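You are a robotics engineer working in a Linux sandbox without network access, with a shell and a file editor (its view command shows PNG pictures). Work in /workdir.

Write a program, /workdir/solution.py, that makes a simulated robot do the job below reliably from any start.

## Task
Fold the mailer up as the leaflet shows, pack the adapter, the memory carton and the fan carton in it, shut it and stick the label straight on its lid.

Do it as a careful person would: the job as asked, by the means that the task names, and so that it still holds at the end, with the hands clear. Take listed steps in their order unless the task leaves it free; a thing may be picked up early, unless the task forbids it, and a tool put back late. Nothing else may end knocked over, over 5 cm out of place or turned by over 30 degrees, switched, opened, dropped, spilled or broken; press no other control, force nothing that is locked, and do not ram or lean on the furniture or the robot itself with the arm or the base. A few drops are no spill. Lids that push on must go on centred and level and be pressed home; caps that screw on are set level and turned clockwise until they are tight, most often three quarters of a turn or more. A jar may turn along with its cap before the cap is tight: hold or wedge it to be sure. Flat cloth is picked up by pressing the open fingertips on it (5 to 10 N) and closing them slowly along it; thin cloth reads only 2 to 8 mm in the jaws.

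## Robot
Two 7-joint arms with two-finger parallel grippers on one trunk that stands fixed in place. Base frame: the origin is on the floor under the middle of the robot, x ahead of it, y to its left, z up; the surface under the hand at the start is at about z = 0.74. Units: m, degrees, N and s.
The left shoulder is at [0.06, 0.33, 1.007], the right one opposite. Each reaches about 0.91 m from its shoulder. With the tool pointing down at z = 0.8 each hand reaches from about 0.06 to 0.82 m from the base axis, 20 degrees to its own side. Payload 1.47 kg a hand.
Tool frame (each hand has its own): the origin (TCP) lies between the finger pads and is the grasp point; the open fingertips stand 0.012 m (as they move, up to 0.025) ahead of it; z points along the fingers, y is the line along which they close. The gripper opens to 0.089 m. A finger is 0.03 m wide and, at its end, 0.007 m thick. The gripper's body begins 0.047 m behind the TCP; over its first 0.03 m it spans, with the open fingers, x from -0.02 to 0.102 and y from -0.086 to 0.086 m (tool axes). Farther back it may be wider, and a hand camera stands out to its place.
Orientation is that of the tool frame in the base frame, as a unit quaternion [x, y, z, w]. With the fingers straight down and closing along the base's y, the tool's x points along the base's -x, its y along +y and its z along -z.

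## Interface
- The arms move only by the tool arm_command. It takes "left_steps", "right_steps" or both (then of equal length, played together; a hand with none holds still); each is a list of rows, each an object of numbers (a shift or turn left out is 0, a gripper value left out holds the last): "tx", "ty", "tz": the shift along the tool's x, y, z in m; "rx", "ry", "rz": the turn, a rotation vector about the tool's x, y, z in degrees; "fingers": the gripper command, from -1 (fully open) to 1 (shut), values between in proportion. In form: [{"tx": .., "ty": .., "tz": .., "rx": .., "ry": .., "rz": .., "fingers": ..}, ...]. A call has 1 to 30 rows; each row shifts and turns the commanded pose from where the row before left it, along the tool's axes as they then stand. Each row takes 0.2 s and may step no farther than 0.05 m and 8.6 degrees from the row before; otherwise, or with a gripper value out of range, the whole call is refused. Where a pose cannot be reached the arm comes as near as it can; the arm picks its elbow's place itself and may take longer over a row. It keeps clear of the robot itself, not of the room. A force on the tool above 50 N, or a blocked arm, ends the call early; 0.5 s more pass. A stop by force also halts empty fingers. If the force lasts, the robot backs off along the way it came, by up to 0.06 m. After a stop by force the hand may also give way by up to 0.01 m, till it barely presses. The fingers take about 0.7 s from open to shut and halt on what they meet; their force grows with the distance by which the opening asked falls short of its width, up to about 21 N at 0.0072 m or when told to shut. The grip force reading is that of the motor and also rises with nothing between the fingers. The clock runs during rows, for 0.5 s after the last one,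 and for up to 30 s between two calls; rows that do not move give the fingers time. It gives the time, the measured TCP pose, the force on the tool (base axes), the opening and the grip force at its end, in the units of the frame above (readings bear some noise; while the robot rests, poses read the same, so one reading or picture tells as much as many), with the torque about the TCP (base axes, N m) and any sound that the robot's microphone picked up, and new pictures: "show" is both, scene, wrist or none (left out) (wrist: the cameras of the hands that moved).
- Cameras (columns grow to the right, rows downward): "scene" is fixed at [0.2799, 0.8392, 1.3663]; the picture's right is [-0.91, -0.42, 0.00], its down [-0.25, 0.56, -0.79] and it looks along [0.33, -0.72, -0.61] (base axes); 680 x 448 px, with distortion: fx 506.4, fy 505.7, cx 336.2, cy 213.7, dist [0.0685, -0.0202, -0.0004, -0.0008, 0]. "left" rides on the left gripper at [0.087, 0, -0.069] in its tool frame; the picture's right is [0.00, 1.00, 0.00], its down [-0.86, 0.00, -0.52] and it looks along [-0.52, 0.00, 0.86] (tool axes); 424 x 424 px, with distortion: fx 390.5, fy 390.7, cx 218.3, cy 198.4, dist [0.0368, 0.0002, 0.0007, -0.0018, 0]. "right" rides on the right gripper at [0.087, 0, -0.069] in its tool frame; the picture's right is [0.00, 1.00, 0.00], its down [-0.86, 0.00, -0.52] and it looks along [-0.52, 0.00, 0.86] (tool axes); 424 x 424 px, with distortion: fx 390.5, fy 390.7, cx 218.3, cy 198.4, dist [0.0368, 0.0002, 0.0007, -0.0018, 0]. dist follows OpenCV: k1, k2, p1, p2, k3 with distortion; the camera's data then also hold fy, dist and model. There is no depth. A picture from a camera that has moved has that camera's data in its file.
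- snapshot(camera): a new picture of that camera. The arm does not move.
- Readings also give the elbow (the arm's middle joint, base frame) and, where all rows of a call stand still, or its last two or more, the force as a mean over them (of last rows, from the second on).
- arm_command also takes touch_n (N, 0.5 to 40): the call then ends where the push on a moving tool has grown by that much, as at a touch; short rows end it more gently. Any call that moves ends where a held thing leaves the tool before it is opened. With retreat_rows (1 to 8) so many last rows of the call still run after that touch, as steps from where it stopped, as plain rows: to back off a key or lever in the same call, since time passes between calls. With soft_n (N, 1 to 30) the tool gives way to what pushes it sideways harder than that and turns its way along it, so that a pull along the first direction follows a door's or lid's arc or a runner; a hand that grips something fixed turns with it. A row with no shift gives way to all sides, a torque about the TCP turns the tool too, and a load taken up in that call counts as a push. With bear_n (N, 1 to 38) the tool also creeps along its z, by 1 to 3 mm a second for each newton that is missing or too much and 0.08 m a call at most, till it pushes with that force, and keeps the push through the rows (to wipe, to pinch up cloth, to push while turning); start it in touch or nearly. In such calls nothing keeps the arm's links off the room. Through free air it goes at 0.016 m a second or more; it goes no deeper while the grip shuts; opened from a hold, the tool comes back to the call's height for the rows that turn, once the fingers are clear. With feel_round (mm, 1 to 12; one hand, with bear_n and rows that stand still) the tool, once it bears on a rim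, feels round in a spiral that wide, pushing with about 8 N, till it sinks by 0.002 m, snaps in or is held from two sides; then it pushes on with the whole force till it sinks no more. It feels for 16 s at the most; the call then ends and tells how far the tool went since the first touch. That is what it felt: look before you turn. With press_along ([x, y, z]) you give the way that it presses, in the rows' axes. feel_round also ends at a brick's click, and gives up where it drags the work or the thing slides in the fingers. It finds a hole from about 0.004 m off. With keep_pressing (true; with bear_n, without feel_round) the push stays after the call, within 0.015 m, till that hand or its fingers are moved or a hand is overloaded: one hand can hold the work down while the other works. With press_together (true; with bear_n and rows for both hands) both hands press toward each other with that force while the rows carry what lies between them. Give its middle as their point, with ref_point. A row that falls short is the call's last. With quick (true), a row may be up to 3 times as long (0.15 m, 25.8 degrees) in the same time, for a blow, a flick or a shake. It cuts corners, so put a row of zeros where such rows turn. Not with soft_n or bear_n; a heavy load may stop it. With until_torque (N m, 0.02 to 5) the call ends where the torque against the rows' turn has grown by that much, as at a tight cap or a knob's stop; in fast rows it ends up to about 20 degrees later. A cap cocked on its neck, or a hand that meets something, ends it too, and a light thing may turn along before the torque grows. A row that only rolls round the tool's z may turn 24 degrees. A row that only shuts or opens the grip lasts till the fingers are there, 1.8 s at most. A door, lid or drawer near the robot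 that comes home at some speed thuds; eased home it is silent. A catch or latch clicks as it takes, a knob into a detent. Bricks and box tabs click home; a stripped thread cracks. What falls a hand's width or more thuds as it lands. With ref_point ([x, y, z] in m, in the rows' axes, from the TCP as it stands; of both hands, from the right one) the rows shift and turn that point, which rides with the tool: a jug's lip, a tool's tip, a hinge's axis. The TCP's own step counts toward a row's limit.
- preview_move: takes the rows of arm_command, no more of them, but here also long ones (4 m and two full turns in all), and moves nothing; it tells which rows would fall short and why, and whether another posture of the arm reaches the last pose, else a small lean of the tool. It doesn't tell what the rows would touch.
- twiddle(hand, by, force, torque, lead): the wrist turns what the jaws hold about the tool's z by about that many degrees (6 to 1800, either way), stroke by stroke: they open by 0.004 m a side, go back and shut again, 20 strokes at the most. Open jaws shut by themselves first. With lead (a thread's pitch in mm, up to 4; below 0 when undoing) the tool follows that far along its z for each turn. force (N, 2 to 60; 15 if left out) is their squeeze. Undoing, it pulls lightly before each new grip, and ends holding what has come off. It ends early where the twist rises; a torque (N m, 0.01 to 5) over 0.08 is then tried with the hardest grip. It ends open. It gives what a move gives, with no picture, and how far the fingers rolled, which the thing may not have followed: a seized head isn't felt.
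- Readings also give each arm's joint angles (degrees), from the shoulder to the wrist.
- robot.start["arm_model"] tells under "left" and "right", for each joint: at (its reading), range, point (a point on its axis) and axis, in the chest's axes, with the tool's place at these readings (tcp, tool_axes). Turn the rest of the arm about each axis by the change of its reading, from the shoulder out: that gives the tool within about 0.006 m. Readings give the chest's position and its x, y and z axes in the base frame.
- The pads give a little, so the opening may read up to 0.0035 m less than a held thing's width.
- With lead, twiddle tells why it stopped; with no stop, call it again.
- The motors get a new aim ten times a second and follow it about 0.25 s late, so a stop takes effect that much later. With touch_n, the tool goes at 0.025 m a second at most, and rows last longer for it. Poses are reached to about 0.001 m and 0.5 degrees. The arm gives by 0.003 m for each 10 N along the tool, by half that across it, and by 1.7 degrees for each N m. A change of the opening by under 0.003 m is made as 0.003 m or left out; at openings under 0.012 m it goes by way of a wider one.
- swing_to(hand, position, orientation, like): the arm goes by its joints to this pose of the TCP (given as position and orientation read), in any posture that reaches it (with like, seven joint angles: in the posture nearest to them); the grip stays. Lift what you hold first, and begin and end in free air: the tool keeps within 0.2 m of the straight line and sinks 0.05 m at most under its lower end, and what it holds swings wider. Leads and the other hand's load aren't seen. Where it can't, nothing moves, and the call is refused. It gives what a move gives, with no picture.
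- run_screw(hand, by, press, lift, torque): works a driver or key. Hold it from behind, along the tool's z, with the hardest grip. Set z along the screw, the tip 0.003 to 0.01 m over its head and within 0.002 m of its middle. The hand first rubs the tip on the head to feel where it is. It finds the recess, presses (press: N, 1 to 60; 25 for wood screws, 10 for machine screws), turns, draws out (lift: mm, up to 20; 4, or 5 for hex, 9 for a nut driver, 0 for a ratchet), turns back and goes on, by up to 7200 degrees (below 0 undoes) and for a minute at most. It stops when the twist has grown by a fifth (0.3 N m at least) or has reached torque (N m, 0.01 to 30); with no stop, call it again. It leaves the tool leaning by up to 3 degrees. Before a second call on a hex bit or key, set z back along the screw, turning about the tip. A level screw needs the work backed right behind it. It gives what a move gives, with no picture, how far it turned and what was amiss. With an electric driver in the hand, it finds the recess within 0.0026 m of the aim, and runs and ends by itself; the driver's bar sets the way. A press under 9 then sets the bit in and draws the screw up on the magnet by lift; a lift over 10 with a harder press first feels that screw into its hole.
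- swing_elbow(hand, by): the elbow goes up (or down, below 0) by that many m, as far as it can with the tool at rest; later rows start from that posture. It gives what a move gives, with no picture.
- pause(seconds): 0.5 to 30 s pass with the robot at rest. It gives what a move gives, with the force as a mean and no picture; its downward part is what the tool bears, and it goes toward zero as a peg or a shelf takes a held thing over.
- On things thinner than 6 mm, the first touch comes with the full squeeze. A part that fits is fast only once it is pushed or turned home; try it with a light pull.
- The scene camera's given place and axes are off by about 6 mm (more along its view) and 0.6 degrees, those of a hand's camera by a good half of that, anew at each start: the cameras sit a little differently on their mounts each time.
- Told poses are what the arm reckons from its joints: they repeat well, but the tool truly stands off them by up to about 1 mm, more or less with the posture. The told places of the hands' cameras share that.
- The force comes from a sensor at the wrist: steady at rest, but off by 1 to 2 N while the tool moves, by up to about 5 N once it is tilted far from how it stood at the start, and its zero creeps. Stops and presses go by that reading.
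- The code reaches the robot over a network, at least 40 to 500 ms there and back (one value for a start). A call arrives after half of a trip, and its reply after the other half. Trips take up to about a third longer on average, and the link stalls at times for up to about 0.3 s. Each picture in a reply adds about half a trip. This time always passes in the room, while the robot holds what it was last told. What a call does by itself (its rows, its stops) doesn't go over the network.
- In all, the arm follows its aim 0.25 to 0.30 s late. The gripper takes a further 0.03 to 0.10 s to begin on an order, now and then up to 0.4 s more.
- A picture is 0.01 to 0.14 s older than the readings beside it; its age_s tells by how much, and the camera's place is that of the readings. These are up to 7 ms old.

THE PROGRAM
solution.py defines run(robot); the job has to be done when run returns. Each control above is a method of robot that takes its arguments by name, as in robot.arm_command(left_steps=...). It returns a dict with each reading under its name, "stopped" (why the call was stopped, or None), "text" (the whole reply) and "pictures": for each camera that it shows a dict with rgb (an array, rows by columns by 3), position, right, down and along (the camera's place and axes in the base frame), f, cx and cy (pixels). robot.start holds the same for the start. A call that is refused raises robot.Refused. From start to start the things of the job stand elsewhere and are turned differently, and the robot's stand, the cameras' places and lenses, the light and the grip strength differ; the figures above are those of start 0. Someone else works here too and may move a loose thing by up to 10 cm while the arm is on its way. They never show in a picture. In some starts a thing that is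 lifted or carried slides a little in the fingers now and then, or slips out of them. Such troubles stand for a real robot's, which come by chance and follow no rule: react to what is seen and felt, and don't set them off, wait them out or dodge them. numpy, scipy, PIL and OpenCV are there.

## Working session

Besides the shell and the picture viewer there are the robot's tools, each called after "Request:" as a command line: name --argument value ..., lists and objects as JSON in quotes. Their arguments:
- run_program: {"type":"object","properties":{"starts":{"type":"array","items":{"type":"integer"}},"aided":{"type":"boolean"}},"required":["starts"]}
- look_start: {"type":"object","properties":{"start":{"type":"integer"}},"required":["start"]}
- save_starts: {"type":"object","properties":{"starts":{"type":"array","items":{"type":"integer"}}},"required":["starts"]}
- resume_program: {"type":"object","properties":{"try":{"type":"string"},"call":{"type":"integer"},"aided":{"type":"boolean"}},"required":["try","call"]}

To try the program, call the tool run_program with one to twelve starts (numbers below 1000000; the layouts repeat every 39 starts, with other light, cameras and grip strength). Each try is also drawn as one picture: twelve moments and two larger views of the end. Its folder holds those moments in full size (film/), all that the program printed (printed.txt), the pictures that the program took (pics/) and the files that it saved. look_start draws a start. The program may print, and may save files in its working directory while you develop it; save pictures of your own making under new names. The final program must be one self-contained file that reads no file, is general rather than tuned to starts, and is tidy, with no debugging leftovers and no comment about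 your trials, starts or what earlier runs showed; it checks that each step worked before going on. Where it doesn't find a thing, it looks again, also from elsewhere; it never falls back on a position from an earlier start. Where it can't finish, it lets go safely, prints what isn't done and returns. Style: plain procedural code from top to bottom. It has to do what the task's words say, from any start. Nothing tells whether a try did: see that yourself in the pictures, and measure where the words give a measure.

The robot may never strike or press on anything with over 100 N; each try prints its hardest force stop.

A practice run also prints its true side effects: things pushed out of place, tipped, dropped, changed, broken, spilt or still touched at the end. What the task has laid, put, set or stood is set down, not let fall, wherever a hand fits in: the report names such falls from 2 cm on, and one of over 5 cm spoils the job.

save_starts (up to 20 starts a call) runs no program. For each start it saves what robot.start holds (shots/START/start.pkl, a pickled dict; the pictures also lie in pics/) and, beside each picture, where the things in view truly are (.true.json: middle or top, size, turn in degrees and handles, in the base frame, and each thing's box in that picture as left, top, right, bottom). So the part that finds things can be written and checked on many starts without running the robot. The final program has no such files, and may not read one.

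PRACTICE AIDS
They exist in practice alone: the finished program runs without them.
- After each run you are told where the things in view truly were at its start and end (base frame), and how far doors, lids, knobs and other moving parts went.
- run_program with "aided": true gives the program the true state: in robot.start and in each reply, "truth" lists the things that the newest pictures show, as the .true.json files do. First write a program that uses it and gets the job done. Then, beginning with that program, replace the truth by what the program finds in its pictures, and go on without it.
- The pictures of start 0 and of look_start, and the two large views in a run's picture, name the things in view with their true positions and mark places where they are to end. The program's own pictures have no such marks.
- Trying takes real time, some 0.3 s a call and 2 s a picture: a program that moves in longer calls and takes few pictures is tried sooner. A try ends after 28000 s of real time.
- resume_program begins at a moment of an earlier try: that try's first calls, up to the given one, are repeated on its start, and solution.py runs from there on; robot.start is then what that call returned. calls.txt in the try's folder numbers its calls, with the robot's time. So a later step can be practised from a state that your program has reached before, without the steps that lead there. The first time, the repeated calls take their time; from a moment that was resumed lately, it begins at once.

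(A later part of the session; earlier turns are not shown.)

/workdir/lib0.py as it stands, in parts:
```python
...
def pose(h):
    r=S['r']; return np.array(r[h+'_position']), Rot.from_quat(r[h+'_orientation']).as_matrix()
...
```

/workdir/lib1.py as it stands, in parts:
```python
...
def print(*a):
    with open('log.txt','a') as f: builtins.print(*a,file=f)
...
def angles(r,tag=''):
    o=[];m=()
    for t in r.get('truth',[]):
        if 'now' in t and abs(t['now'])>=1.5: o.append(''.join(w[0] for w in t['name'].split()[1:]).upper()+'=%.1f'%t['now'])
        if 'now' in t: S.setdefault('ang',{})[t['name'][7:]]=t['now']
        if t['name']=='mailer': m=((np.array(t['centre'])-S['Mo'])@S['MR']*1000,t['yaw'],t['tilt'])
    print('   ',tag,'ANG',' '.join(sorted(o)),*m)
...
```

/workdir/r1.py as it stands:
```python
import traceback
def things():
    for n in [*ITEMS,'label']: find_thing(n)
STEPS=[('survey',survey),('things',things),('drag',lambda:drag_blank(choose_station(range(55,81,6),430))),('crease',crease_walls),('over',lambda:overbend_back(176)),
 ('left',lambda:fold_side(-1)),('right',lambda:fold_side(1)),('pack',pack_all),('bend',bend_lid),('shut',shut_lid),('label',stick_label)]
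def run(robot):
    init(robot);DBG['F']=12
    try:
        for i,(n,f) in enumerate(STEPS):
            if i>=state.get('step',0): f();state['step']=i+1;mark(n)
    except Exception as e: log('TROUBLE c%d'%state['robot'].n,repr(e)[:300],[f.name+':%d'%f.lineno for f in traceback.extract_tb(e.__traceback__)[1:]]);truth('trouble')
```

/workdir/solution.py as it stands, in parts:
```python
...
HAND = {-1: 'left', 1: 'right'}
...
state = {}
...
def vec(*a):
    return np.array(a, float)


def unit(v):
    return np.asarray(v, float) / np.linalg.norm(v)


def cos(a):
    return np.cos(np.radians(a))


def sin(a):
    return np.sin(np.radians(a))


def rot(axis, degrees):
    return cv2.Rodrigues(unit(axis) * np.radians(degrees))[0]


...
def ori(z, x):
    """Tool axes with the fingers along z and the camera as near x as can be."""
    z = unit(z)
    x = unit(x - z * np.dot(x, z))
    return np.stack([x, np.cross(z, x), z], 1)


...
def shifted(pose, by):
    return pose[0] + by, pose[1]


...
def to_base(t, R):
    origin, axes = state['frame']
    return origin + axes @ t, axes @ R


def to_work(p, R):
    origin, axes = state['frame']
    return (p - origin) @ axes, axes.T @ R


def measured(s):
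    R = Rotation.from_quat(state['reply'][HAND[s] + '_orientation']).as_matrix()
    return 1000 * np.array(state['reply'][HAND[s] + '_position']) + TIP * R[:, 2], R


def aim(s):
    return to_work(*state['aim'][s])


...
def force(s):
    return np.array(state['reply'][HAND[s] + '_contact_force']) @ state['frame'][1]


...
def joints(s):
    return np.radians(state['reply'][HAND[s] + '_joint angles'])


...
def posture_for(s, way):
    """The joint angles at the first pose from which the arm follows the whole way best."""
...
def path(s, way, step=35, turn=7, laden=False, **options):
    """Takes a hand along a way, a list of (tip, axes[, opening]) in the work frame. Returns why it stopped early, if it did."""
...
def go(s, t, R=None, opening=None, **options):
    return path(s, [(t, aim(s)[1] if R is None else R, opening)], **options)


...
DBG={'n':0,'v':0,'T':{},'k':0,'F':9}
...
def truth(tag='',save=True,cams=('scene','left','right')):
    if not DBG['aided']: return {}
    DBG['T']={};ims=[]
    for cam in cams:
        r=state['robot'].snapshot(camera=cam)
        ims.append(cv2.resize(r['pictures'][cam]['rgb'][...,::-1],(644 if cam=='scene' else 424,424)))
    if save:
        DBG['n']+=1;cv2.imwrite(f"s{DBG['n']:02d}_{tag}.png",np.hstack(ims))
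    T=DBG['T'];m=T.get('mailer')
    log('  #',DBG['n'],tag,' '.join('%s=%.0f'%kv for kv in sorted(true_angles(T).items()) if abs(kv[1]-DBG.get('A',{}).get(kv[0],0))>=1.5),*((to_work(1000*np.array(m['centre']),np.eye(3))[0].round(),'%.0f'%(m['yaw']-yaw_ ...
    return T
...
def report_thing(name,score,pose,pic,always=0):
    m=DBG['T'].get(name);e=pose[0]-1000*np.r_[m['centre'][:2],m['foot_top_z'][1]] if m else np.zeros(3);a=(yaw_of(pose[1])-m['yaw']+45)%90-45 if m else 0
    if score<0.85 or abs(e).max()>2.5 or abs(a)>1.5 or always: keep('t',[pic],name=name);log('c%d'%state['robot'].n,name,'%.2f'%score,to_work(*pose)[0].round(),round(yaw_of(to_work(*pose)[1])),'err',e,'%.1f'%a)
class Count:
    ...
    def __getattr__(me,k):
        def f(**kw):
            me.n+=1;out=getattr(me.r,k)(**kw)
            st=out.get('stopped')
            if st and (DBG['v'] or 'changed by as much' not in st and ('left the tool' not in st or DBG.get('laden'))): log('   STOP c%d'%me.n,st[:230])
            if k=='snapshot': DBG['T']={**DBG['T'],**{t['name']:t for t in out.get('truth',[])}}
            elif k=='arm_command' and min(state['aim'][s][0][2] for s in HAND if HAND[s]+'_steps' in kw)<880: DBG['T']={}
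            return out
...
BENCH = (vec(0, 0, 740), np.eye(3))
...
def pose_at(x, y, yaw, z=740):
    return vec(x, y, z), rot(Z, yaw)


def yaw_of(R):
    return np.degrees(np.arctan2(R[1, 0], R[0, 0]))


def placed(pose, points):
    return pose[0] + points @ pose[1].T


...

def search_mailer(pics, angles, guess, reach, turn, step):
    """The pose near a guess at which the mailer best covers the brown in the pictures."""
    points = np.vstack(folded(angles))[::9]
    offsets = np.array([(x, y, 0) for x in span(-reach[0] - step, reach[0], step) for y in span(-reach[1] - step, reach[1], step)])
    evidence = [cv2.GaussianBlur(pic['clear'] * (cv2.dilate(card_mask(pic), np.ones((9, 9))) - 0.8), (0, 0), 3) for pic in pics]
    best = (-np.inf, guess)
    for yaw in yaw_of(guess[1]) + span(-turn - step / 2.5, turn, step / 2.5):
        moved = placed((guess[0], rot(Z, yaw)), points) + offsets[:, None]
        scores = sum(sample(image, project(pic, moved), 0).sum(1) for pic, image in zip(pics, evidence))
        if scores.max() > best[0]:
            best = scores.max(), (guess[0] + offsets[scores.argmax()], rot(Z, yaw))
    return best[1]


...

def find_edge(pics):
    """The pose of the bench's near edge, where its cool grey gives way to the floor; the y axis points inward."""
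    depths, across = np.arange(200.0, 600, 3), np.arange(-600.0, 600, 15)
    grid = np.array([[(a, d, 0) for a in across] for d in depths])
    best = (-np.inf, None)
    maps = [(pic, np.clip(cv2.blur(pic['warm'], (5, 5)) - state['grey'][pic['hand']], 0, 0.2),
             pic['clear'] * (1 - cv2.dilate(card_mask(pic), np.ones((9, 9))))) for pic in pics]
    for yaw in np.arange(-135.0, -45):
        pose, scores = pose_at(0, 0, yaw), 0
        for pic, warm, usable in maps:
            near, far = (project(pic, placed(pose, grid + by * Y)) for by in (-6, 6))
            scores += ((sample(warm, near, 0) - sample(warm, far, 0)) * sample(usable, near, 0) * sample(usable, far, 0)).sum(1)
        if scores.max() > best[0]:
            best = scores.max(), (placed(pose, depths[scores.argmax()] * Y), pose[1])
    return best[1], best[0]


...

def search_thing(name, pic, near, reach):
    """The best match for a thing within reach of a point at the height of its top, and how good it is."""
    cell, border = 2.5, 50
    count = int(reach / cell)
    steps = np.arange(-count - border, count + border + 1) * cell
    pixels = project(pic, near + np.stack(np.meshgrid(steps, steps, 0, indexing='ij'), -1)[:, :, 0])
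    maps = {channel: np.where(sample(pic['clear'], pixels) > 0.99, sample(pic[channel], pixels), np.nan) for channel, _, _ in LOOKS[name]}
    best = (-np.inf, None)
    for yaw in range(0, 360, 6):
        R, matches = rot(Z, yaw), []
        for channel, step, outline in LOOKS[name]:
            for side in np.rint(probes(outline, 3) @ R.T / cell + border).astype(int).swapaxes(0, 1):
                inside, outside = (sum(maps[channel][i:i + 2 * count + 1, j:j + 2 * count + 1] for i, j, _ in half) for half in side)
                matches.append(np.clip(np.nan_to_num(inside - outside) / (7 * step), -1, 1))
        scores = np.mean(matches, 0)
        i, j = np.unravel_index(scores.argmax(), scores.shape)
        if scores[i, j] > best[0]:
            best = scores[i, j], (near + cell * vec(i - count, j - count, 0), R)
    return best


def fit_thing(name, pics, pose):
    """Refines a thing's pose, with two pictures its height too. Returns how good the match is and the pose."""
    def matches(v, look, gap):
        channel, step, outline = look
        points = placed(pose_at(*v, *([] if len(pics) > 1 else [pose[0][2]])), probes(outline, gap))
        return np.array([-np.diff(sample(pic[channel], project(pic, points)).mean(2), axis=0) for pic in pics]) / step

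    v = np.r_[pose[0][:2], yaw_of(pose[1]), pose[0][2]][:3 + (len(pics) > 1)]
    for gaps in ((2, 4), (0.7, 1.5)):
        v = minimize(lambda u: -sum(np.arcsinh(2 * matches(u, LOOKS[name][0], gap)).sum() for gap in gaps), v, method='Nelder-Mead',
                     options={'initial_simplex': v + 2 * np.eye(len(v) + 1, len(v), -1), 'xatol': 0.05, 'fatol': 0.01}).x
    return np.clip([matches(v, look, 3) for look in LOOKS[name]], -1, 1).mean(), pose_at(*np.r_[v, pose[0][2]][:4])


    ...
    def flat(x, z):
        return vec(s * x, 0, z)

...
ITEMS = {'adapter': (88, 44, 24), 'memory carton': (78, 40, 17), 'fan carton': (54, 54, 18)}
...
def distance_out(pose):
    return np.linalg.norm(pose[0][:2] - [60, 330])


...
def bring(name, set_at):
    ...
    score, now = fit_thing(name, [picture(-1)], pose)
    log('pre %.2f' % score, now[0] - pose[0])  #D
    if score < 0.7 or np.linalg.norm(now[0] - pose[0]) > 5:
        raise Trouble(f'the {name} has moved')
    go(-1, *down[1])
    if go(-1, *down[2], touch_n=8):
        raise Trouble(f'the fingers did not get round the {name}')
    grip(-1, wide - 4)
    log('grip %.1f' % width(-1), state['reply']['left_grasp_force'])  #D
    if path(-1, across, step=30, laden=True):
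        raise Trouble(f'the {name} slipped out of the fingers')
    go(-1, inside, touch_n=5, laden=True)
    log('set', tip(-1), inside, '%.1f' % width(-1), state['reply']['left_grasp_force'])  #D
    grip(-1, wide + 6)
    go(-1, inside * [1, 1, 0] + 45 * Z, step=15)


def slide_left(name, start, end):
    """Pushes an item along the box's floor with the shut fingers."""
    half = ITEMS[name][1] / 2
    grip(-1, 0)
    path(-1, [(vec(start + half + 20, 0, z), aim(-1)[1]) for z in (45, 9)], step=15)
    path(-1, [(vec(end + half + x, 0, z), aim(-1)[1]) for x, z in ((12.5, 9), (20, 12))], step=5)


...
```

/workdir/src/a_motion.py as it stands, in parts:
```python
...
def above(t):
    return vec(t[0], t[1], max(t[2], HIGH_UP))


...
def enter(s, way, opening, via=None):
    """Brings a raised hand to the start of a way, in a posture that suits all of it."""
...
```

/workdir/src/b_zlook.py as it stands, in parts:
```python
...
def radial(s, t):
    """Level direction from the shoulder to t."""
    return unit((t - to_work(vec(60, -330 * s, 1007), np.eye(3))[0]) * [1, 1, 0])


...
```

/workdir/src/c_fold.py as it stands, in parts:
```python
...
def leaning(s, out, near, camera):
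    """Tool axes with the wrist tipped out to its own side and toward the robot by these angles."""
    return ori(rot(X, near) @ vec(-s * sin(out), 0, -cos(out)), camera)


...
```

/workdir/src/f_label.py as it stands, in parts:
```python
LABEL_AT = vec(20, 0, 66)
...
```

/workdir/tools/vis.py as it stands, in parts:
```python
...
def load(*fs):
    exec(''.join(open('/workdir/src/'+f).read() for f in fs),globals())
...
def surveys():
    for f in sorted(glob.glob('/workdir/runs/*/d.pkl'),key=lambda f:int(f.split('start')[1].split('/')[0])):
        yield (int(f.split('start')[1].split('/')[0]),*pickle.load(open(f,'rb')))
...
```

Request:
run_program --starts '[6,7,16,17]' --aided true

```text
start 6: the program ran to its end; ended at 228 s after 177 calls; force stops 0; side effects: none; picture: runs/076_start6/film.png
truly, at the start (base frame, m): mailer middle [0.421, 0.153, 0.741], turned -80.0 degrees; adapter middle [0.408, 0.443, 0.758], turned 98.0 degrees; mailer inside top [0.425, 0.154, 0.743], turned -80.0 degrees; memory carton middle [0.483, 0.454, 0.754], turned 98.0 degrees; fan carton middle [0.564, 0.465, 0.755], turned 98.0 degrees; label middle [0.695, -0.173, 0.815], turned -103.0 degrees; mailer right outer wall middle [0.442, 0.03, 0.741], turned to -0.0 degrees (shut 90.0, open 0.0); mailer right wall top middle [0.448, -0.005, 0.741], turned to 0.0 degrees (shut 90.0, open 0.0); mailer right inner wall middle [0.453, -0.038, 0.741], turned to 0.0 degrees (shut 90.0, open 0.0); mailer right back ear middle [0.528, 0.054, 0.741], turned to 0.0 degrees (shut 90.0, open 0.0); mailer right front ear middle [0.352, 0.023, 0.741], turned to -0.0 degrees (shut 90.0, open 0.0); mailer back wall middle [0.51, 0.168, 0.741], turned to -0.0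 degrees (shut 90.0, open 0.0); mailer right lid wing middle [0.616, 0.08, 0.741], turned to 0.0 degrees (shut 90.0, open 0.0); mailer front wall middle [0.332, 0.138, 0.741], turned to -0.0 degrees (shut 90.0, open 0.0); mailer lid middle [0.597, 0.183, 0.741], turned to -0.0 degrees (shut 90.0, open 0.0); grey work tray middle [0.489, 0.454, 0.744], turned 98.0 degrees
truly, at the end (base frame, m): mailer middle [0.431, 0.087, 0.742], turned -87.0 degrees; adapter middle [0.408, 0.443, 0.758], turned 98.0 degrees; mailer inside top [0.435, 0.087, 0.743], turned -87.0 degrees; memory carton middle [0.483, 0.454, 0.754], turned 98.0 degrees; fan carton middle [0.564, 0.465, 0.755], turned 98.0 degrees; label middle [0.695, -0.173, 0.815], turned -103.0 degrees; mailer right inner wall middle [0.44, -0.107, 0.742], turned to -0.0 degrees (shut 90.0, open 0.0); mailer left inner wall middle [0.421, 0.281, 0.742], turned to -0.0 degrees (shut 90.0, open 0.0); mailer right wall top middle [0.438, -0.073, 0.742], turned to -0.0 degrees (shut 90.0, open 0.0); mailer left wall top middle [0.423, 0.246, 0.742], turned to 0.0 degrees (shut 90.0, open 0.0); mailer right outer wall middle [0.437, -0.038, 0.742], turned to 0.0 degrees (shut 90.0, open 0.0); mailer right front ear middle [0.347, -0.034, 0.742], turned to 0.0 degrees (shut 90.0, open 0.0); mailer left outer wall middle [0.424, 0.212, 0.742], turned to 0.0 degrees (shut 90.0, open 0.0); mailer left front ear middle [0.336, 0.198, 0.742], turned to 0.0 degrees (shut 90.0, open 0.0); mailer left back ear middle [0.514, 0.207, 0.742], turned to 0.0 degrees (shut 90.0, open 0.0); mailer right back ear middle [0.525, -0.025, 0.742], turned to 0.0 degrees (shut 90.0, open 0.0)
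truly, parts that move: mailer right outer wall turns from 90 (shut) to 0 (open) degrees: -0 at the start, -0 to -0 on the way, 0 at the end; mailer right wall top turns from 90 (shut) to 0 (open) degrees: 0 at the start, 0 to 0 on the way, -0 at the end; mailer right inner wall turns from 90 (shut) to 0 (open) degrees: 0 at the start, 0 to 0 on the way, -0 at the end; mailer right back ear turns from 90 (shut) to 0 (open) degrees: 0 at the start, 0 to 0 on the way, 0 at the end; mailer right front ear turns from 90 (shut) to 0 (open) degrees: -0 at the start, -0 to -0 on the way, 0 at the end; mailer back wall turns from 90 (shut) to 0 (open) degrees: -0 at the start, -0 to -0 on the way, -0 at the end; mailer right lid wing turns from 90 (shut) to 0 (open) degrees: 0 at the start, 0 to 0 on the way, 0 at the end; mailer front wall turns from 90 (shut) to 0 (open) degrees: -0 at the start, -0 to -0 on the way, 0 at the end

start 7: the program ran to its end; ended at 408 s after 246 calls; force stops 0; side effects: none; picture: runs/076_start7/film.png
truly, at the start (base frame, m): mailer middle [0.584, 0.012, 0.741], turned -89.0 degrees; adapter middle [0.697, 0.35, 0.758], turned 105.0 degrees; mailer inside top [0.588, 0.013, 0.743], turned -89.0 degrees; memory carton middle [0.77, 0.37, 0.754], turned 105.0 degrees; fan carton middle [0.848, 0.391, 0.755], turned 105.0 degrees; label middle [0.737, -0.265, 0.815], turned -72.0 degrees; mailer right front ear middle [0.496, -0.105, 0.741], turned to -0.0 degrees (shut 90.0, open 0.0); mailer right wall top middle [0.585, -0.147, 0.741], turned to 0.0 degrees (shut 90.0, open 0.0); mailer right outer wall middle [0.585, -0.113, 0.741], turned to -0.0 degrees (shut 90.0, open 0.0); mailer right inner wall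 middle [0.586, -0.182, 0.741], turned to 0.0 degrees (shut 90.0, open 0.0); mailer front wall middle [0.493, 0.011, 0.741], turned to -0.0 degrees (shut 90.0, open 0.0); mailer left inner wall middle [0.581, 0.207, 0.741], turned to 0.0 degrees (shut 90.0, open 0.0); mailer left front ear middle [0.493, 0.128, 0.741], turned to -0.0 degrees (shut 90.0, open 0.0); mailer left wall top middle [0.582, 0.172, 0.741], turned to 0.0 degrees (shut 90.0, open 0.0); mailer left outer wall middle [0.582, 0.137, 0.741], turned to -0.0 degrees (shut 90.0, open 0.0); mailer right back ear middle [0.674, -0.103, 0.741], turned to 0.0 degrees (shut 90.0, open 0.0)
truly, at the end (base frame, m): mailer middle [0.561, 0.059, 0.741], turned -90.0 degrees; adapter middle [0.697, 0.35, 0.758], turned 105.0 degrees; mailer inside top [0.565, 0.059, 0.743], turned -90.0 degrees; memory carton middle [0.77, 0.37, 0.754], turned 105.0 degrees; fan carton middle [0.848, 0.391, 0.755], turned 105.0 degrees; label middle [0.737, -0.265, 0.815], turned -72.0 degrees; mailer right lid wing middle [0.623, -0.046, 0.863], turned to 0.1 degrees (shut 90.0, open 0.0); mailer left lid wing middle [0.623, 0.164, 0.863], turned to 0.7 degrees (shut 90.0, open 0.0); mailer tuck flap middle [0.626, 0.059, 0.947], turned to 0.9 degrees (shut 90.0, open 0.0); mailer left wall top middle [0.561, 0.149, 0.805], turned to 83.6 degrees (shut 90.0, open 0.0); mailer right front ear middle [0.501, -0.057, 0.772], turned to -1.1 degrees (shut 90.0, open 0.0); mailer lid middle [0.624, 0.059, 0.862], turned to 0.2 degrees (shut 90.0, open 0.0); mailer right inner wall middle [0.561, -0.135, 0.744], turned to 1.3 degrees (shut 90.0, open 0.0); mailer left outer wall middle [0.561, 0.152, 0.773], turned to 89.6 degrees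 (shut 90.0, open 0.0); mailer left front ear middle [0.528, 0.149, 0.772], turned to 89.5 degrees (shut 90.0, open 0.0); mailer left inner wall middle [0.561, 0.145, 0.774], turned to 95.8 degrees (shut 90.0, open 0.0)
truly, parts that move: mailer right front ear turns from 90 (shut) to 0 (open) degrees: -0 at the start, -1.5 to -0 on the way, -1.1 at the end; mailer right wall top turns from 90 (shut) to 0 (open) degrees: 0 at the start, -0.1 to 5.3 on the way, 1.2 at the end; mailer right outer wall turns from 90 (shut) to 0 (open) degrees: -0 at the start, -0.7 to 2.4 on the way, 0.6 at the end; mailer right inner wall turns from 90 (shut) to 0 (open) degrees: 0 at the start, 0 to 1.3 on the way, 1.3 at the end; mailer front wall turns from 90 (shut) to 0 (open) degrees: -0 at the start, -0 to 125.3 on the way, 89.9 at the end; mailer left inner wall turns from 90 (shut) to 0 (open) degrees: 0 at the start, 0 to 107.9 on the way, 95.8 at the end; mailer left front ear turns from 90 (shut) to 0 (open) degrees: -0 at the start, -1.4 to 156.8 on the way, 89.5 at the end; mailer left wall top turns from 90 (shut) to 0 (open) degrees: 0 at the start, 0 to 99.6 on the way, 83.6 at the end

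start 16: the program ran to its end; ended at 143 s after 104 calls; force stops 0; side effects: none; picture: runs/076_start16/film.png
truly, at the start (base frame, m): mailer middle [0.572, -0.24, 0.741], turned -107.0 degrees; adapter middle [0.826, 0.079, 0.758], turned -102.0 degrees; mailer inside top [0.575, -0.241, 0.743], turned -107.0 degrees; memory carton middle [0.752, 0.095, 0.754], turned -102.0 degrees; fan carton middle [0.673, 0.113, 0.755], turned -102.0 degrees; label middle [0.601, -0.535, 0.815], turned -81.0 degrees; mailer right front ear middle [0.452, -0.324, 0.741], turned to -0.0 degrees (shut 90.0, open 0.0); mailer front wall middle [0.485, -0.213, 0.741], turned to 0.0 degrees (shut 90.0, open 0.0); mailer right outer wall middle [0.534, -0.359, 0.741], turned to -0.0 degrees (shut 90.0, open 0.0); mailer right wall top middle [0.524, -0.392, 0.741], turned to 0.0 degrees (shut 90.0, open 0.0); mailer right inner wall middle [0.514, -0.425, 0.741], turned to 0.0 degrees (shut 90.0, open 0.0); mailer right back ear middle [0.622, -0.377, 0.741], turned to 0.0 degrees (shut 90.0, open 0.0); mailer left front ear middle [0.521, -0.102, 0.741], turned to -0.0 degrees (shut 90.0, open 0.0); mailer back wall middle [0.658, -0.267, 0.741], turned to -0.0 degrees (shut 90.0, open 0.0); mailer left outer wall middle [0.609, -0.12, 0.741], turned to -0.0 degrees (shut 90.0, open 0.0); mailer left wall top middle [0.619, -0.087, 0.741], turned to 0.0 degrees (shut 90.0, open 0.0)
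truly, at the end (base frame, m): mailer middle [0.572, -0.24, 0.741], turned -107.0 degrees; adapter middle [0.826, 0.079, 0.758], turned -102.0 degrees; mailer inside top [0.575, -0.241, 0.743], turned -107.0 degrees; memory carton middle [0.752, 0.095, 0.754], turned -102.0 degrees; fan carton middle [0.673, 0.113, 0.755], turned -102.0 degrees; label middle [0.601, -0.535, 0.815], turned -81.0 degrees; grey work tray middle [0.746, 0.097, 0.744], turned -102.0 degrees; mailer right inner wall middle [0.514, -0.425, 0.741], turned to 0.0 degrees (shut 90.0, open 0.0); mailer right wall top middle [0.524, -0.392, 0.741], turned to 0.0 degrees (shut 90.0, open 0.0); label feeder middle [0.638, -0.529, 0.777], turned -81.0 degrees; mailer right outer wall middle [0.534, -0.359, 0.741], turned to -0.0 degrees (shut 90.0, open 0.0); mailer right front ear middle [0.452, -0.324, 0.741], turned to -0.0 degrees (shut 90.0, open 0.0); mailer right back ear middle [0.622, -0.377, 0.741], turned to 0.0 degrees (shut 90.0, open 0.0); mailer front wall middle [0.485, -0.213, 0.741], turned to 0.0 degrees (shut 90.0, open 0.0); mailer left inner wall middle [0.629, -0.054, 0.741], turned to 0.0 degrees (shut 90.0, open 0.0); mailer right lid wing middle [0.712, -0.394, 0.741], turned to 0.0 degrees (shut 90.0, open 0.0)
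truly, parts that move: mailer right front ear turns from 90 (shut) to 0 (open) degrees: -0 at the start, -0 to -0 on the way, -0 at the end; mailer front wall turns from 90 (shut) to 0 (open) degrees: 0 at the start, 0 to 0 on the way, 0 at the end; mailer right outer wall turns from 90 (shut) to 0 (open) degrees: -0 at the start, -0 to -0 on the way, -0 at the end; mailer right wall top turns from 90 (shut) to 0 (open) degrees: 0 at the start, 0 to 0 on the way, 0 at the end; mailer right inner wall turns from 90 (shut) to 0 (open) degrees: 0 at the start, 0 to 0 on the way, 0 at the end; mailer right back ear turns from 90 (shut) to 0 (open) degrees: 0 at the start, 0 to 0 on the way, 0 at the end; mailer left front ear turns from 90 (shut) to 0 (open) degrees: -0 at the start, -0 to -0 on the way, -0 at the end; mailer back wall turns from 90 (shut) to 0 (open) degrees: -0 at the start, -0 to -0 on the way, -0 at the end

start 17: the program ran to its end; ended at 413 s after 246 calls; force stops 0; side effects: none; picture: runs/076_start17/film.png
truly, at the start (base frame, m): mailer middle [0.497, 0.292, 0.741], turned -82.0 degrees; adapter middle [0.611, 0.668, 0.758], turned -67.0 degrees; mailer inside top [0.501, 0.292, 0.743], turned -82.0 degrees; memory carton middle [0.541, 0.639, 0.754], turned -67.0 degrees; fan carton middle [0.466, 0.607, 0.755], turned -67.0 degrees; label middle [0.735, -0.006, 0.815], turned -54.0 degrees; mailer right inner wall middle [0.524, 0.099, 0.741], turned to 0.0 degrees (shut 90.0, open 0.0); mailer right wall top middle [0.519, 0.133, 0.741], turned to 0.0 degrees (shut 90.0, open 0.0); mailer right front ear middle [0.425, 0.164, 0.741], turned to -0.0 degrees (shut 90.0, open 0.0); mailer right outer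 wall middle [0.514, 0.168, 0.741], turned to -0.0 degrees (shut 90.0, open 0.0); mailer right back ear middle [0.601, 0.189, 0.741], turned to 0.0 degrees (shut 90.0, open 0.0); mailer left inner wall middle [0.47, 0.484, 0.741], turned to 0.0 degrees (shut 90.0, open 0.0); mailer front wall middle [0.408, 0.279, 0.741], turned to 0.0 degrees (shut 90.0, open 0.0); mailer left wall top middle [0.475, 0.45, 0.741], turned to 0.0 degrees (shut 90.0, open 0.0); mailer left front ear middle [0.393, 0.394, 0.741], turned to -0.0 degrees (shut 90.0, open 0.0); mailer left outer wall middle [0.48, 0.416, 0.741], turned to -0.0 degrees (shut 90.0, open 0.0)
truly, at the end (base frame, m): mailer middle [0.481, 0.266, 0.741], turned -81.0 degrees; adapter middle [0.611, 0.668, 0.758], turned -67.0 degrees; mailer inside top [0.485, 0.267, 0.743], turned -81.0 degrees; memory carton middle [0.541, 0.639, 0.754], turned -67.0 degrees; fan carton middle [0.466, 0.607, 0.755], turned -67.0 degrees; label middle [0.735, -0.006, 0.815], turned -54.0 degrees; mailer right lid wing middle [0.557, 0.171, 0.863], turned to 0.5 degrees (shut 90.0, open 0.0); mailer left lid wing middle [0.524, 0.38, 0.863], turned to 0.3 degrees (shut 90.0, open 0.0); mailer tuck flap middle [0.541, 0.276, 0.947], turned to 0.8 degrees (shut 90.0, open 0.0); mailer left wall top middle [0.467, 0.355, 0.804], turned to 90.7 degrees (shut 90.0, open 0.0); mailer right front ear middle [0.44, 0.142, 0.772], turned to 0.0 degrees (shut 90.0, open 0.0); mailer lid middle [0.541, 0.275, 0.862], turned to 0.2 degrees (shut 90.0, open 0.0); mailer right inner wall middle [0.511, 0.074, 0.744], turned to 1.3 degrees (shut 90.0, open 0.0); mailer left outer wall middle [0.466, 0.359, 0.773], turned to 89.6 degrees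 (shut 90.0, open 0.0); mailer left front ear middle [0.435, 0.35, 0.772], turned to 89.5 degrees (shut 90.0, open 0.0); mailer right wall top middle [0.505, 0.108, 0.742], turned to 1.2 degrees (shut 90.0, open 0.0)
truly, parts that move: mailer right inner wall turns from 90 (shut) to 0 (open) degrees: 0 at the start, 0 to 1.3 on the way, 1.3 at the end; mailer right wall top turns from 90 (shut) to 0 (open) degrees: 0 at the start, -0.2 to 5.4 on the way, 1.2 at the end; mailer right front ear turns from 90 (shut) to 0 (open) degrees: -0 at the start, -0 to 0.1 on the way, 0 at the end; mailer right outer wall turns from 90 (shut) to 0 (open) degrees: -0 at the start, -0.3 to 2.4 on the way, 0.6 at the end; mailer right back ear turns from 90 (shut) to 0 (open) degrees: 0 at the start, -73.4 to 0.5 on the way, -38.3 at the end; mailer left inner wall turns from 90 (shut) to 0 (open) degrees: 0 at the start, 0 to 108.9 on the way, 88.6 at the end; mailer front wall turns from 90 (shut) to 0 (open) degrees: 0 at the start, 0 to 125.1 on the way, 89.8 at the end; mailer left wall top turns from 90 (shut) to 0 (open) degrees: 0 at the start, 0 to 99.5 on the way, 90.7 at the end
```

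```bash
cd /workdir; ./lg 80
```

```text
--- 076_start16
enter -1 cost 6.3 [24 55 33 33 6 84 -83]
enter -1 cost 6.4 [71 54 -33 33 -4 84 83]
c44 box [572 -240] -107.3 sh0.96 err [-0.2 0] -0.3 edge 476 -11 11.7
== survey c46 t70 r83
c57 adapter 0.75 [-380 147 31] 5 err [-0.4 0.4 1.2] -0.2
c68 adapter 0.75 [-380 148 30] 5 err [0.3 0.2 0.3] -0.1
c79 adapter 0.47 [-370 64 41] 6 err [-82.7 15.5 10.5] 1.1
c90 adapter 0.75 [-380 148 30] 5 err [0 0.1 0.4] -0.3
c101 adapter 0.75 [-380 148 31] 5 err [-0.3 -0.3 0.8] -0.1
TROUBLE c101 Trouble('the adapter was not found') ['things:1226', 'find_thing:668']
 # 1 trouble [0 0 1] 0 0
--- 076_start17
c44 box [497 292] -81.9 sh0.96 err [0.4 -0.2] 0.1 edge 437 30 12.9
== survey c46 t72 r89
c57 adapter 0.84 [-356 165 31] 15 err [-0.4 -0.6 0.5] -0.4
== things c90 t134 r165
c111 box [436 243] -79.0 sh0.97 err [0.7 -0.9] 0.0 
== drag c111 t167 r224
crease 1 w3.3
 c122 l [-60 104 49] e [1 0 -12] F [0 0 0] w0.0 
c138 box [438 242] -79.1 sh0.96 err [1 -0.5] -0.1 BW=38/ FW=64/ 
== crease c138 t222 r358
 # 0 swept FW=64 L=7 [-1 0 3] 0 1
 # 1 slid BW=127 FW=64 [-1 4 2] -1 0
 c158 l [-29 32 28] e [0 10 17] F [-2 6 35] w0.0 
 c160 l [-28 30 23] e [0 9 18] F [-2 3 37] w0.0 
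 c162 l [-29 27 19] e [0 7 18] F [-3 0 37] w0.0 
 # 1 top BW=161 FW=56 LBE=-73 RBE=-73 [-2 1 1] 0 0
c182 box [438 242] -78.9 sh0.94 err [1.7 0] 0.1 BW=97/ FW=55/ LBE=-36/-38 RBE=-38/-38 
== over c182 t298 r522
enter 1 cost 7.3 [40 -22 0 142 32 19 84]
 # 1 held BW=92 FW=90 [0 2 2] 0 0
 # 1 ears BW=87 FW=90 LBE=89 LFE=90 [0 2 2] 0 0
 # 1 nudged BW=89 FW=90 LFE=90 [0 2 2] 0 0
 c229 l [-88 -19 72] F [-1 -1 1] w0.0 click, click
TROUBLE c243 KeyError('lid') ['<lambda>:1228', 'fold_side:930', 'locate:632', 'fit_mailer:468']
 # 2 trouble LFE=90 LOW=90 LWT=91 [0 2 1] 0 0
--- 076_start6
c44 box [420 152] -80.2 sh0.96 err [0.7 -0.9] -0.2 edge 362 10 5.9
== survey c46 t62 r75
== things c90 t113 r140
c111 box [432 98] -83.4 sh0.97 err [0.4 0.1] -0.4 
 c120 l [17 12 -9] e [-2 1 0] F [-2 -1 12] w87.6 
c132 box [427 85] -85.2 sh0.98 err [0.6 -0.6] -0.2 
c153 box [426 85] -85.7 sh0.98 err [1 -0.2] 0.3 
c174 box [430 86] -87.1 sh0.99 err [0.7 -0.9] -0.1 
TROUBLE c174 Trouble('the blank does not slide to the edge') ['<lambda>:1227', 'drag_blank:718']
 # 1 trouble [-1 1 2] 0 0
--- 076_start7
c44 box [583 13] -89.4 sh0.96 err [-1.2 -1.1] -0.4 edge 470 0 7.5
== survey c46 t67 r81
== things c90 t126 r153
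c111 box [529 36] -91.2 sh0.98 err [-0.1 -1.3] -0.2 
== drag c111 t160 r208
enter -1 cost 6.9 [-24 -37 22 145 48 45 -127]
crease -1 w3.1
 c122 r [60 105 41] e [0 -3 -19] F [0 0 0] w0.0 
c138 box [529 37] -91.1 sh0.96 err [-0.4 -0.9] -0.1 BW=41/ FW=65/ 
== crease c138 t216 r337
 # 0 swept FW=64 L=7 [0 1 1] 0 0
 # 1 slid BW=124 FW=64 [0 2 1] 0 0
 c158 l [-29 31 29] e [0 10 19] F [-2 7 26] w0.0 
 c160 l [-28 30 24] e [0 10 20] F [-2 4 29] w0.0 
 c162 l [-28 30 22] e [1 10 21] F [-2 3 29] w0.0 
 # 1 top BW=160 FW=58 LBE=-69 RBE=-69 [0 0 1] 0 0
c182 box [528 38] -90.5 sh0.95 err [-0.6 -0.8] -0.5 BW=95/ FW=58/ LBE=-33/ RBE=-33/-33 
== over c182 t290 r499
enter 1 cost 6.6 [15 -32 -5 146 37 35 67]
 # 1 held BW=90 FW=90 [0 1 2] 0 0
 # 1 ears BW=82 FW=90 LBE=88 LFE=91 [1 0 2] 0 0
 # 1 nudged BW=88 FW=90 LFE=91 [1 0 2] 0 0
 c229 l [-87 -19 72] F [0 -1 1] w0.0 click, click
TROUBLE c243 KeyError('lid') ['<lambda>:1228', 'fold_side:930', 'locate:632', 'fit_mailer:468']
 # 2 trouble LFE=90 LIW=96 LOW=90 LWT=84 [1 1 1] 0 0
```

```bash
cd /workdir && ./ed <<'E'
@b_v
[angles[name] for name in free], np
=>
[angles.get(name, 0) for name in free], np
@b_z
        if score > 0.8:
=>
        if score > 0.7 and -12 < pose[0][2] - middle[2] < 6:
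@c_
    for _ in range(4):
        t, R = to_work(*goal)
        if np.linalg.norm(t) < 9 and abs(yaw_of(R)) < 3:
=>
    for _ in range(5):
        t, R = to_work(*goal)
        if abs(t[0]) < 15 and -14 < t[1] < 6 and abs(yaw_of(R)) < 5:
@c_
        held = aim(s)
        go(s, placed((t + 5 * unit(t), R), held[0])
=>
        held, R = aim(s), rot(Z, 1.1 * yaw_of(R) + np.clip(yaw_of(R), -3, 3))
        go(s, placed((t + 8 * unit(t), R), held[0])
@c_
    go(s, row_y + flat(88, 62), touch_n=10)
=>
    go(s, row_y + flat(88, 60), touch_n=14)
@r1.py
range(55,81,6)
=>
range(55,74,6)
@dbg
    log('c%d box'
=>
    e=((pose[0]-1000*np.array(m['centre']))@pose[1])[:2] if m else np.zeros(2);m=m if m and (abs(e).max()>2 or abs(yaw_of(pose[1])-m['yaw'])>1) else None
    log('c%d box'
@dbg
    log('==',name,'c%d'%state['robot'].n,'t%.0f'%state['reply']['clock'],'r%.0f'%(time.time()-DBG['t0']))
=>
    log('==',name,'c%d'%state['robot'].n)
@dbg
        if DBG['v'] or abs(f).max()>DBG['F'] or abs(e).max()>7 or r.get('heard'):
=>
        import sys;who=[sys._getframe(i).f_code.co_name for i in (2,3)]
        if DBG['v'] or (abs(f).max()>DBG['F'] or abs(e).max()>7) and not('withdraw' in who or who[0]=='overbend_back' and abs(f).max()<42) or r.get('heard'):
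E
cat > tools/mock.py <<'E'
import sys,glob,pickle,os;sys.path.insert(0,'tools')
from lay import things as true_things
EDGES={0:(353,7),1:(359,-9),2:(389,-10),3:(428,-6),4:(302,11),5:(383,0),6:(362,10),7:(470,0),8:(419,11),9:(410,1),10:(398,-5),11:(395,-1),12:(404,14),16:(473,-11),17:(437,30),28:(326,-16)}
import re
for f in glob.glob('runs/*/log.txt'):
    m=re.search(r'edge (\d+) (-?\d+)',open(f).read())
    if m: EDGES[int(re.search(r'start(\d+)',f)[1])%39]=int(m[1]),int(m[2])
exec(open('solution.py').read())
PIC=pickle.load(open('runs/076_start7/m01.pkl','rb'))['pics'][0];PIC['rgb']=cv2.imdecode(PIC['rgb'],1)
class Mock:
    class Refused(Exception): pass
    def __init__(me):
        me.p={h:(vec(.45,-.3*s,1.05),ori(-Z,-X)) for s,h in HAND.items()};me.w={h:.089 for h in me.p};me.t=0;me.start=me.out()
    def out(me,stopped=None):
        o=dict(stopped=stopped,text='',clock=me.t,heard=None)
        for h,(p,R) in me.p.items(): o.update({h+'_position':p.tolist(),h+'_orientation':Rotation.from_matrix(R).as_quat(),h+'_contact_force':[0,0,0],h+'_torque':[0,0,0],h+'_width':max(me.w[h],.003 if 'label' not in ''.join(f.name for f in traceback.extract_stack()) else .0004),h+'_grasp_force':10,h+'_joint angles':[0]*7})
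        return o
    def arm_command(me,**k):
        for h in me.p:
            for r in k.get(h+'_steps',[]):
                p,R=me.p[h];d=vec(*[r.get(a,0) for a in('tx','ty','tz')]);w=vec(*[r.get(a,0) for a in('rx','ry','rz')])
                if np.linalg.norm(d)>.05 or np.linalg.norm(w)>8.6: raise me.Refused('row')
                me.p[h]=p+R@d,R@cv2.Rodrigues(np.radians(w))[0];me.t+=.2
                if 'fingers' in r: me.w[h]=(1-r['fingers'])*.04445
        me.t+=.7;o=me.out('changed by as much' if 'touch_n' in k and 'bring' not in [f.name for f in traceback.extract_stack()] else None)
        if o['stopped']: o['heard']='click, click'
        return o
    def pause(me,seconds): me.t+=seconds;return me.out()
    def swing_to(me,hand,position,orientation,like=None): me.t+=3;me.p[hand]=vec(*position),Rotation.from_quat(orientation).as_matrix();return me.out()
    def snapshot(me,camera): return {**me.out(),'pictures':{camera:dict(PIC)}}
REAL='-v' in sys.argv
def stub(name,f):
    old=globals()[name]
    def g(*a,**k):
        if REAL: old(*a,**k)
        return f(*a,**k)
    globals()[name]=g
def tp(n): t=TT[n];return pose_at(1000*t['centre'][0],1000*t['centre'][1],t['yaw'],740 if n=='mailer' else 1000*t['foot_top_z'][1])
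def inside(*n): return any(f.name in n for f in traceback.extract_stack())
stub('search_mailer',lambda *a:tp('mailer'));stub('fit_mailer',lambda pics,angles,pose,free=(),**k:(pose,{**{n:0 for n in free},**angles},1))
stub('find_edge',lambda p:((placed(pose_at(0,0,EDGES[L][1]-90),EDGES[L][0]*Y),rot(Z,EDGES[L][1]-90)),9))
stub('search_thing',lambda n,pic,near,reach:(1,WHERE.get(n,(near,state['frame'][1]))))
stub('fit_thing',lambda n,pics,pose:(1 if not inside('in_box') or np.linalg.norm(to_work(*pose)[0])<90 else 0,pose))
def wrap(name,after):
    old=globals()[name]
    def g(*a): o=old(*a);after(*a);return o
    globals()[name]=g
wrap('rake',lambda n,pose:(OUT.append('rake'),WHERE.update({n:shifted(pose,-(distance_out(pose)-690)*unit((pose[0]-[60,330,0])*[1,1,0]))})))
wrap('bring',lambda n,x:WHERE.update({n:to_base(vec(x,0,20),rot(Z,90))}));wrap('slide_left',lambda n,a,x:WHERE.update({n:to_base(vec(x,0,20),rot(Z,90))}))
def log(*a):
    if a[0]=='enter': OUT.append('%s%d:%s'%([f.name for f in traceback.extract_stack() if f.name not in('enter','log','g')][-1],a[1],a[2][5:]))
    elif a[0].startswith(('TROUBLE','shut','pinch','retry')): OUT.append(' '.join(map(str,a)))
def mark(n):
    if n in('drag','left','right'): OUT.append('%s(%.0f,%.0f,%.0f)'%(n[0].upper(),*state['frame'][0][:2],yaw_of(state['frame'][1])))
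def report(*a):pass
report_thing=trace=report
for L in [int(a) for a in sys.argv[1:] if a.isdigit()] or sorted(EDGES):
    TT=true_things(L);OUT=[]
    for f in glob.glob('runs/*/m01.pkl')+glob.glob('runs/*/d.pkl'):
        if int(re.search(r'start(\d+)',f)[1])%39==L and len({*ITEMS,'label'}-set(TT)): d=pickle.load(open(f,'rb'));TT={**(d['T'] if 'm01' in f else d[1]),**TT}
    WHERE={n:tp(n) for n in [*ITEMS,'label']};state.clear();r=Mock();t=time.time();run(r);print(L,*OUT,'t%.0f cpu%.0f'%(r.t,time.time()-t),flush=True)
E
./mk r1.py; (timeout 560 python3 tools/mock.py -v 16 0 1 2 3 4 > /tmp/m1 2>&1 &) ; timeout 560 python3 tools/mock.py 5 6 7 8 9 10 11 12 17 28; cat /tmp/m1
```

```text
5 D(438,0,-90) L(493,10,-90) R(493,10,-90) TROUBLE c282 Trouble('a place is out of reach') ['pack_all:1048', 'pack:1030', 'g:46', 'bring:999', 'enter:243'] t469 cpu5
6 D(427,85,-89) crease_walls1:6.1 L(488,117,-89) fold_ear1:7.0 R(488,117,-89) shut 1 -1 pinch 1 [1, 0, -1] 2.1 t886 cpu10
7 D(525,40,-90) crease_walls1:7.0 L(560,60,-90) R(560,60,-90) TROUBLE c322 Trouble('a place is out of reach') ['pack_all:1048', 'pack:1030', 'g:46', 'bring:999', 'enter:243'] t523 cpu5
8 D(460,120,-73) crease_walls1:6.3 L(495,137,-76) R(489,166,-82) shut -1 -1 pinch 1 [-1, 0, 1] 3.4 t886 cpu10
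9 D(463,108,-86) L(501,109,-92) fold_ear1:7.3 R(498,129,-89) shut 1 -1 pinch 1 [1, 25, -1] 4.5 t885 cpu10
10 D(446,-99,-92) hold_front1:10.9 fold_ear-1:6.1 L(485,-93,-98) R(491,-53,-89) shut 1 -1 pinch 1 [-1, 0, 1] 1.4 t885 cpu10
11 D(452,92,-100) hold_front1:6.4 L(492,81,-97) fold_ear1:7.3 R(492,81,-97) TROUBLE c282 Trouble('a place is out of reach') ['pack_all:1048', 'pack:1030', 'g:46', 'bring:999', 'enter:243'] t468 cpu5
12 D(424,198,-91) hold_front1:6.2 L(484,234,-88) fold_ear1:8.0 R(484,234,-88) shut -1 -1 pinch 1 [1, 0, 1] 3.2 t887 cpu10
17 D(431,237,-81) hold_front1:6.9 L(480,265,-81) R(480,265,-81) shut -1 -1 shut_lid-1:7.3 pinch 1 [1, 0, 1] 4.5 t887 cpu10
28 D(380,-57,-91) crease_walls-1:6.7 hold_front1:8.0 L(414,-98,-115) fold_ear1:7.0 R(422,-59,-100) shut 1 -1 pinch 1 [-1, 0, -1] 1.7 stick_label1:7.0 t887 cpu9
16 D(512,-150,-89) fold_ear-1:8.0 L(568,-141,-83) R(561,-129,-92) bring-1:9.4 TROUBLE c322 Trouble('a place is out of reach') ['pack_all:1048', 'pack:1030', 'g:46', 'bring:999', 'enter:243'] t524 cpu9
0 D(416,111,-89) L(489,141,-92) fold_ear1:7.2 R(489,141,-92) TROUBLE c362 Trouble('a place is out of reach') ['pack_all:1048', 'pack:1030', 'g:46', 'bring:999', 'enter:243'] t581 cpu12
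1 D(421,14,-90) L(451,-21,-99) fold_ear1:6.2 R(456,9,-99) TROUBLE c282 Trouble('a place is out of reach') ['pack_all:1048', 'pack:1030', 'g:46', 'bring:999', 'enter:243'] t469 cpu9
2 D(432,-107,-94) hold_front1:11.4 fold_ear-1:6.1 L(468,-103,-100) R(468,-103,-100) TROUBLE c282 Trouble('a place is out of reach') ['pack_all:1048', 'pack:1030', 'g:46', 'bring:999', 'enter:243'] t468 cpu9
3 D(477,-80,-90) fold_ear-1:7.4 L(521,-55,-90) R(521,-55,-90) TROUBLE c282 Trouble('a place is out of reach') ['pack_all:1048', 'pack:1030', 'g:46', 'bring:999', 'enter:243'] t468 cpu9
4 D(347,180,-94) hold_front1:7.2 L(475,245,-100) fold_ear1:6.9 R(462,263,-91) TROUBLE c282 Trouble('a place is out of reach') ['pack_all:1048', 'pack:1030', 'g:46', 'bring:999', 'enter:243'] t470 cpu10
```

```bash
cd /workdir && ./ed <<'E'
@d_
wide + 18, above(t))
=>
wide + 18, above(t - max(0, distance_out(pose) - 540) * radial(-1, t)))
E
./mk r1.py; (timeout 560 python3 tools/mock.py -v 16 0 1 2 3 > /tmp/m1 2>&1 ) & timeout 560 python3 tools/mock.py 4 5 7 11; wait; cat /tmp/m1
```

```text
4 D(347,180,-94) hold_front1:7.2 L(475,245,-100) fold_ear1:6.9 R(462,263,-91) TROUBLE c282 Trouble('a place is out of reach') ['pack_all:1048', 'pack:1030', 'g:46', 'bring:999', 'enter:243'] t470 cpu5
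5 D(438,0,-90) L(493,10,-90) R(493,10,-90) shut -1 -1 pinch 1 [1, 0, 1] 3.3 t885 cpu9
7 D(525,40,-90) crease_walls1:7.0 L(560,60,-90) R(560,60,-90) rake shut -1 -1 pinch 1 [1, 0, -1] 2.8 t915 cpu10
11 D(452,92,-100) hold_front1:6.4 L(492,81,-97) fold_ear1:7.3 R(492,81,-97) shut 1 -1 pinch 1 [1, 0, 1] 3.4 t894 cpu10
16 D(512,-150,-89) fold_ear-1:8.0 L(568,-141,-83) R(561,-129,-92) rake-1:8.2 rake shut 1 -1 pinch 1 [-1, 0, 1] 1.4 TROUBLE c516 Trouble('a place is out of reach') ['stick_label:1209', 'pin:257', 'enter:243'] t841 cpu14
0 D(416,111,-89) L(489,141,-92) fold_ear1:7.2 R(489,141,-92) shut 1 -1 pinch 1 [1, 0, -1] 2.1 t889 cpu17
1 D(421,14,-90) L(451,-21,-99) fold_ear1:6.2 R(456,9,-99) shut 1 -1 pinch 1 [1, 0, 1] 1.7 t886 cpu16
2 D(432,-107,-94) hold_front1:11.4 fold_ear-1:6.1 L(468,-103,-100) R(468,-103,-100) shut 1 -1 pinch 1 [-1, 0, 1] 1.7 stick_label1:6.8 t895 cpu15
3 D(477,-80,-90) fold_ear-1:7.4 L(521,-55,-90) R(521,-55,-90) rake TROUBLE c379 Trouble('a place is out of reach') ['pack_all:1048', 'pack:1030', 'g:46', 'bring:985', 'g:46', 'rake:964', 'enter:243'] t607 cpu11
```

```bash
cd /workdir && cat > tools/q.py <<'E'
exec(open('solution.py').read())
ch=lambda c:'#' if c==np.inf else '+' if c>=15 else '%x'%int(max(c,0))
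level=ori(-Z,-Y)
for d in (360,420,480,560,640,700):
    o=''
    for rel in range(-30,31,4):
        state['frame']=pose_at(60+d*cos(-15),330+d*sin(-15),-105-rel)
        o+=ch(posture_for(-1,[(vec(-25,-15,100),level),(vec(-25,0,10),level),(vec(42,0,20),level),(vec(42,0,100),level)])[0])
    print(d,o)
state['frame']=BENCH
for a in (42,48,54,60):
    print(a,''.join(ch(posture_for(-1,[(vec(60+d,330,z),ori(X*sin(a)-Z*cos(a),Z)) for z in (60,20)])[0]) for d in range(840,960,10)))
E
python3 tools/q.py
```

```text
360 01123#####532210
420 0112255555432110
480 0111123543221110
560 1111122332211111
640 2222233443322222
700 ##a8665665444444
42 4456c#######
48 66668d######
54 8899ac######
60 7789ae######
```

```bash
cd /workdir && ./ed <<'E'
@d_
    R = ori(out * sin(42) ... above(centre - 150 * out))
=>
    R = ori(radial(-1, centre) * sin(47) - Z * cos(47), Z)
    t = centre + (abs(out @ axes) @ ITEMS[name] / 2 + 18) * out + 7 * Z
    end = t - (distance_out(pose) - 670) * out
    way = [(t - 10 * out + 25 * Z, R), (t, R), (end, R), (end + 10 * out + 200 * Z, R)]
    enter(-1, way, 0, above(end))
@f_
LABEL_AT + 28 * Y, leaning(-s, 0, 0, -s * X), 0, 8)
=>
LABEL_AT + 30 * Y, leaning(-s, 25, 0, Y), 0, 8)
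@f_
    for y in (38, 19, 0, -19, -38):
        for x in (0, -34, 34):
=>
    for y in (30, 0, -30):
        for x in vec(0, -20, -42, 20, 42) + 5 * s:
@c_
+ ((yaw_of(pose[1]) + 90) / 9) ** 2)
=>
+ ((yaw_of(pose[1]) + 90) / 9) ** 2
                + (left < 240) * max(0, (465 - distance_out(pose)) / 12) ** 2)
E
./mk r1.py; (timeout 560 python3 tools/mock.py -v 16 3 > /tmp/m1 2>&1 ) & timeout 560 python3 tools/mock.py 4 12 17 7; wait; cat /tmp/m1
```

```text
4 D(347,180,-94) hold_front1:7.2 L(475,245,-100) fold_ear1:7.4 roll_side1:7.6 R(475,245,-100) TROUBLE c282 Trouble('a place is out of reach') ['pack_all:1049', 'pack:1031', 'g:46', 'bring:1000', 'enter:243'] t470 cpu5
12 D(424,198,-91) hold_front1:6.2 L(484,234,-88) R(520,253,-88) shut -1 -1 shut_lid-1:7.1 pinch -1 [1, 0, 1] 3.0 stick_label-1:6.4 t886 cpu10
17 D(431,237,-81) hold_front1:6.9 L(480,265,-81) TROUBLE c230 Trouble('a place is out of reach') ['<lambda>:1231', 'fold_side:923', 'fold_ear:843', 'enter:243'] t371 cpu4
7 D(525,40,-90) crease_walls1:7.0 L(560,60,-90) R(560,60,-90) rake-1:8.7 rake shut -1 -1 pinch 1 [1, 0, -1] 2.8 t915 cpu10
16 D(512,-150,-89) fold_ear-1:8.0 L(568,-141,-83) R(561,-129,-92) rake-1:8.1 rake shut 1 -1 pinch 1 [-1, 0, 1] 1.4 t914 cpu15
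3 D(477,-80,-90) fold_ear-1:7.4 L(521,-55,-90) R(521,-55,-90) rake-1:7.9 rake rake-1:8.9 rake shut 1 -1 pinch 1 [-1, 0, 1] 2.4 t947 cpu16
```

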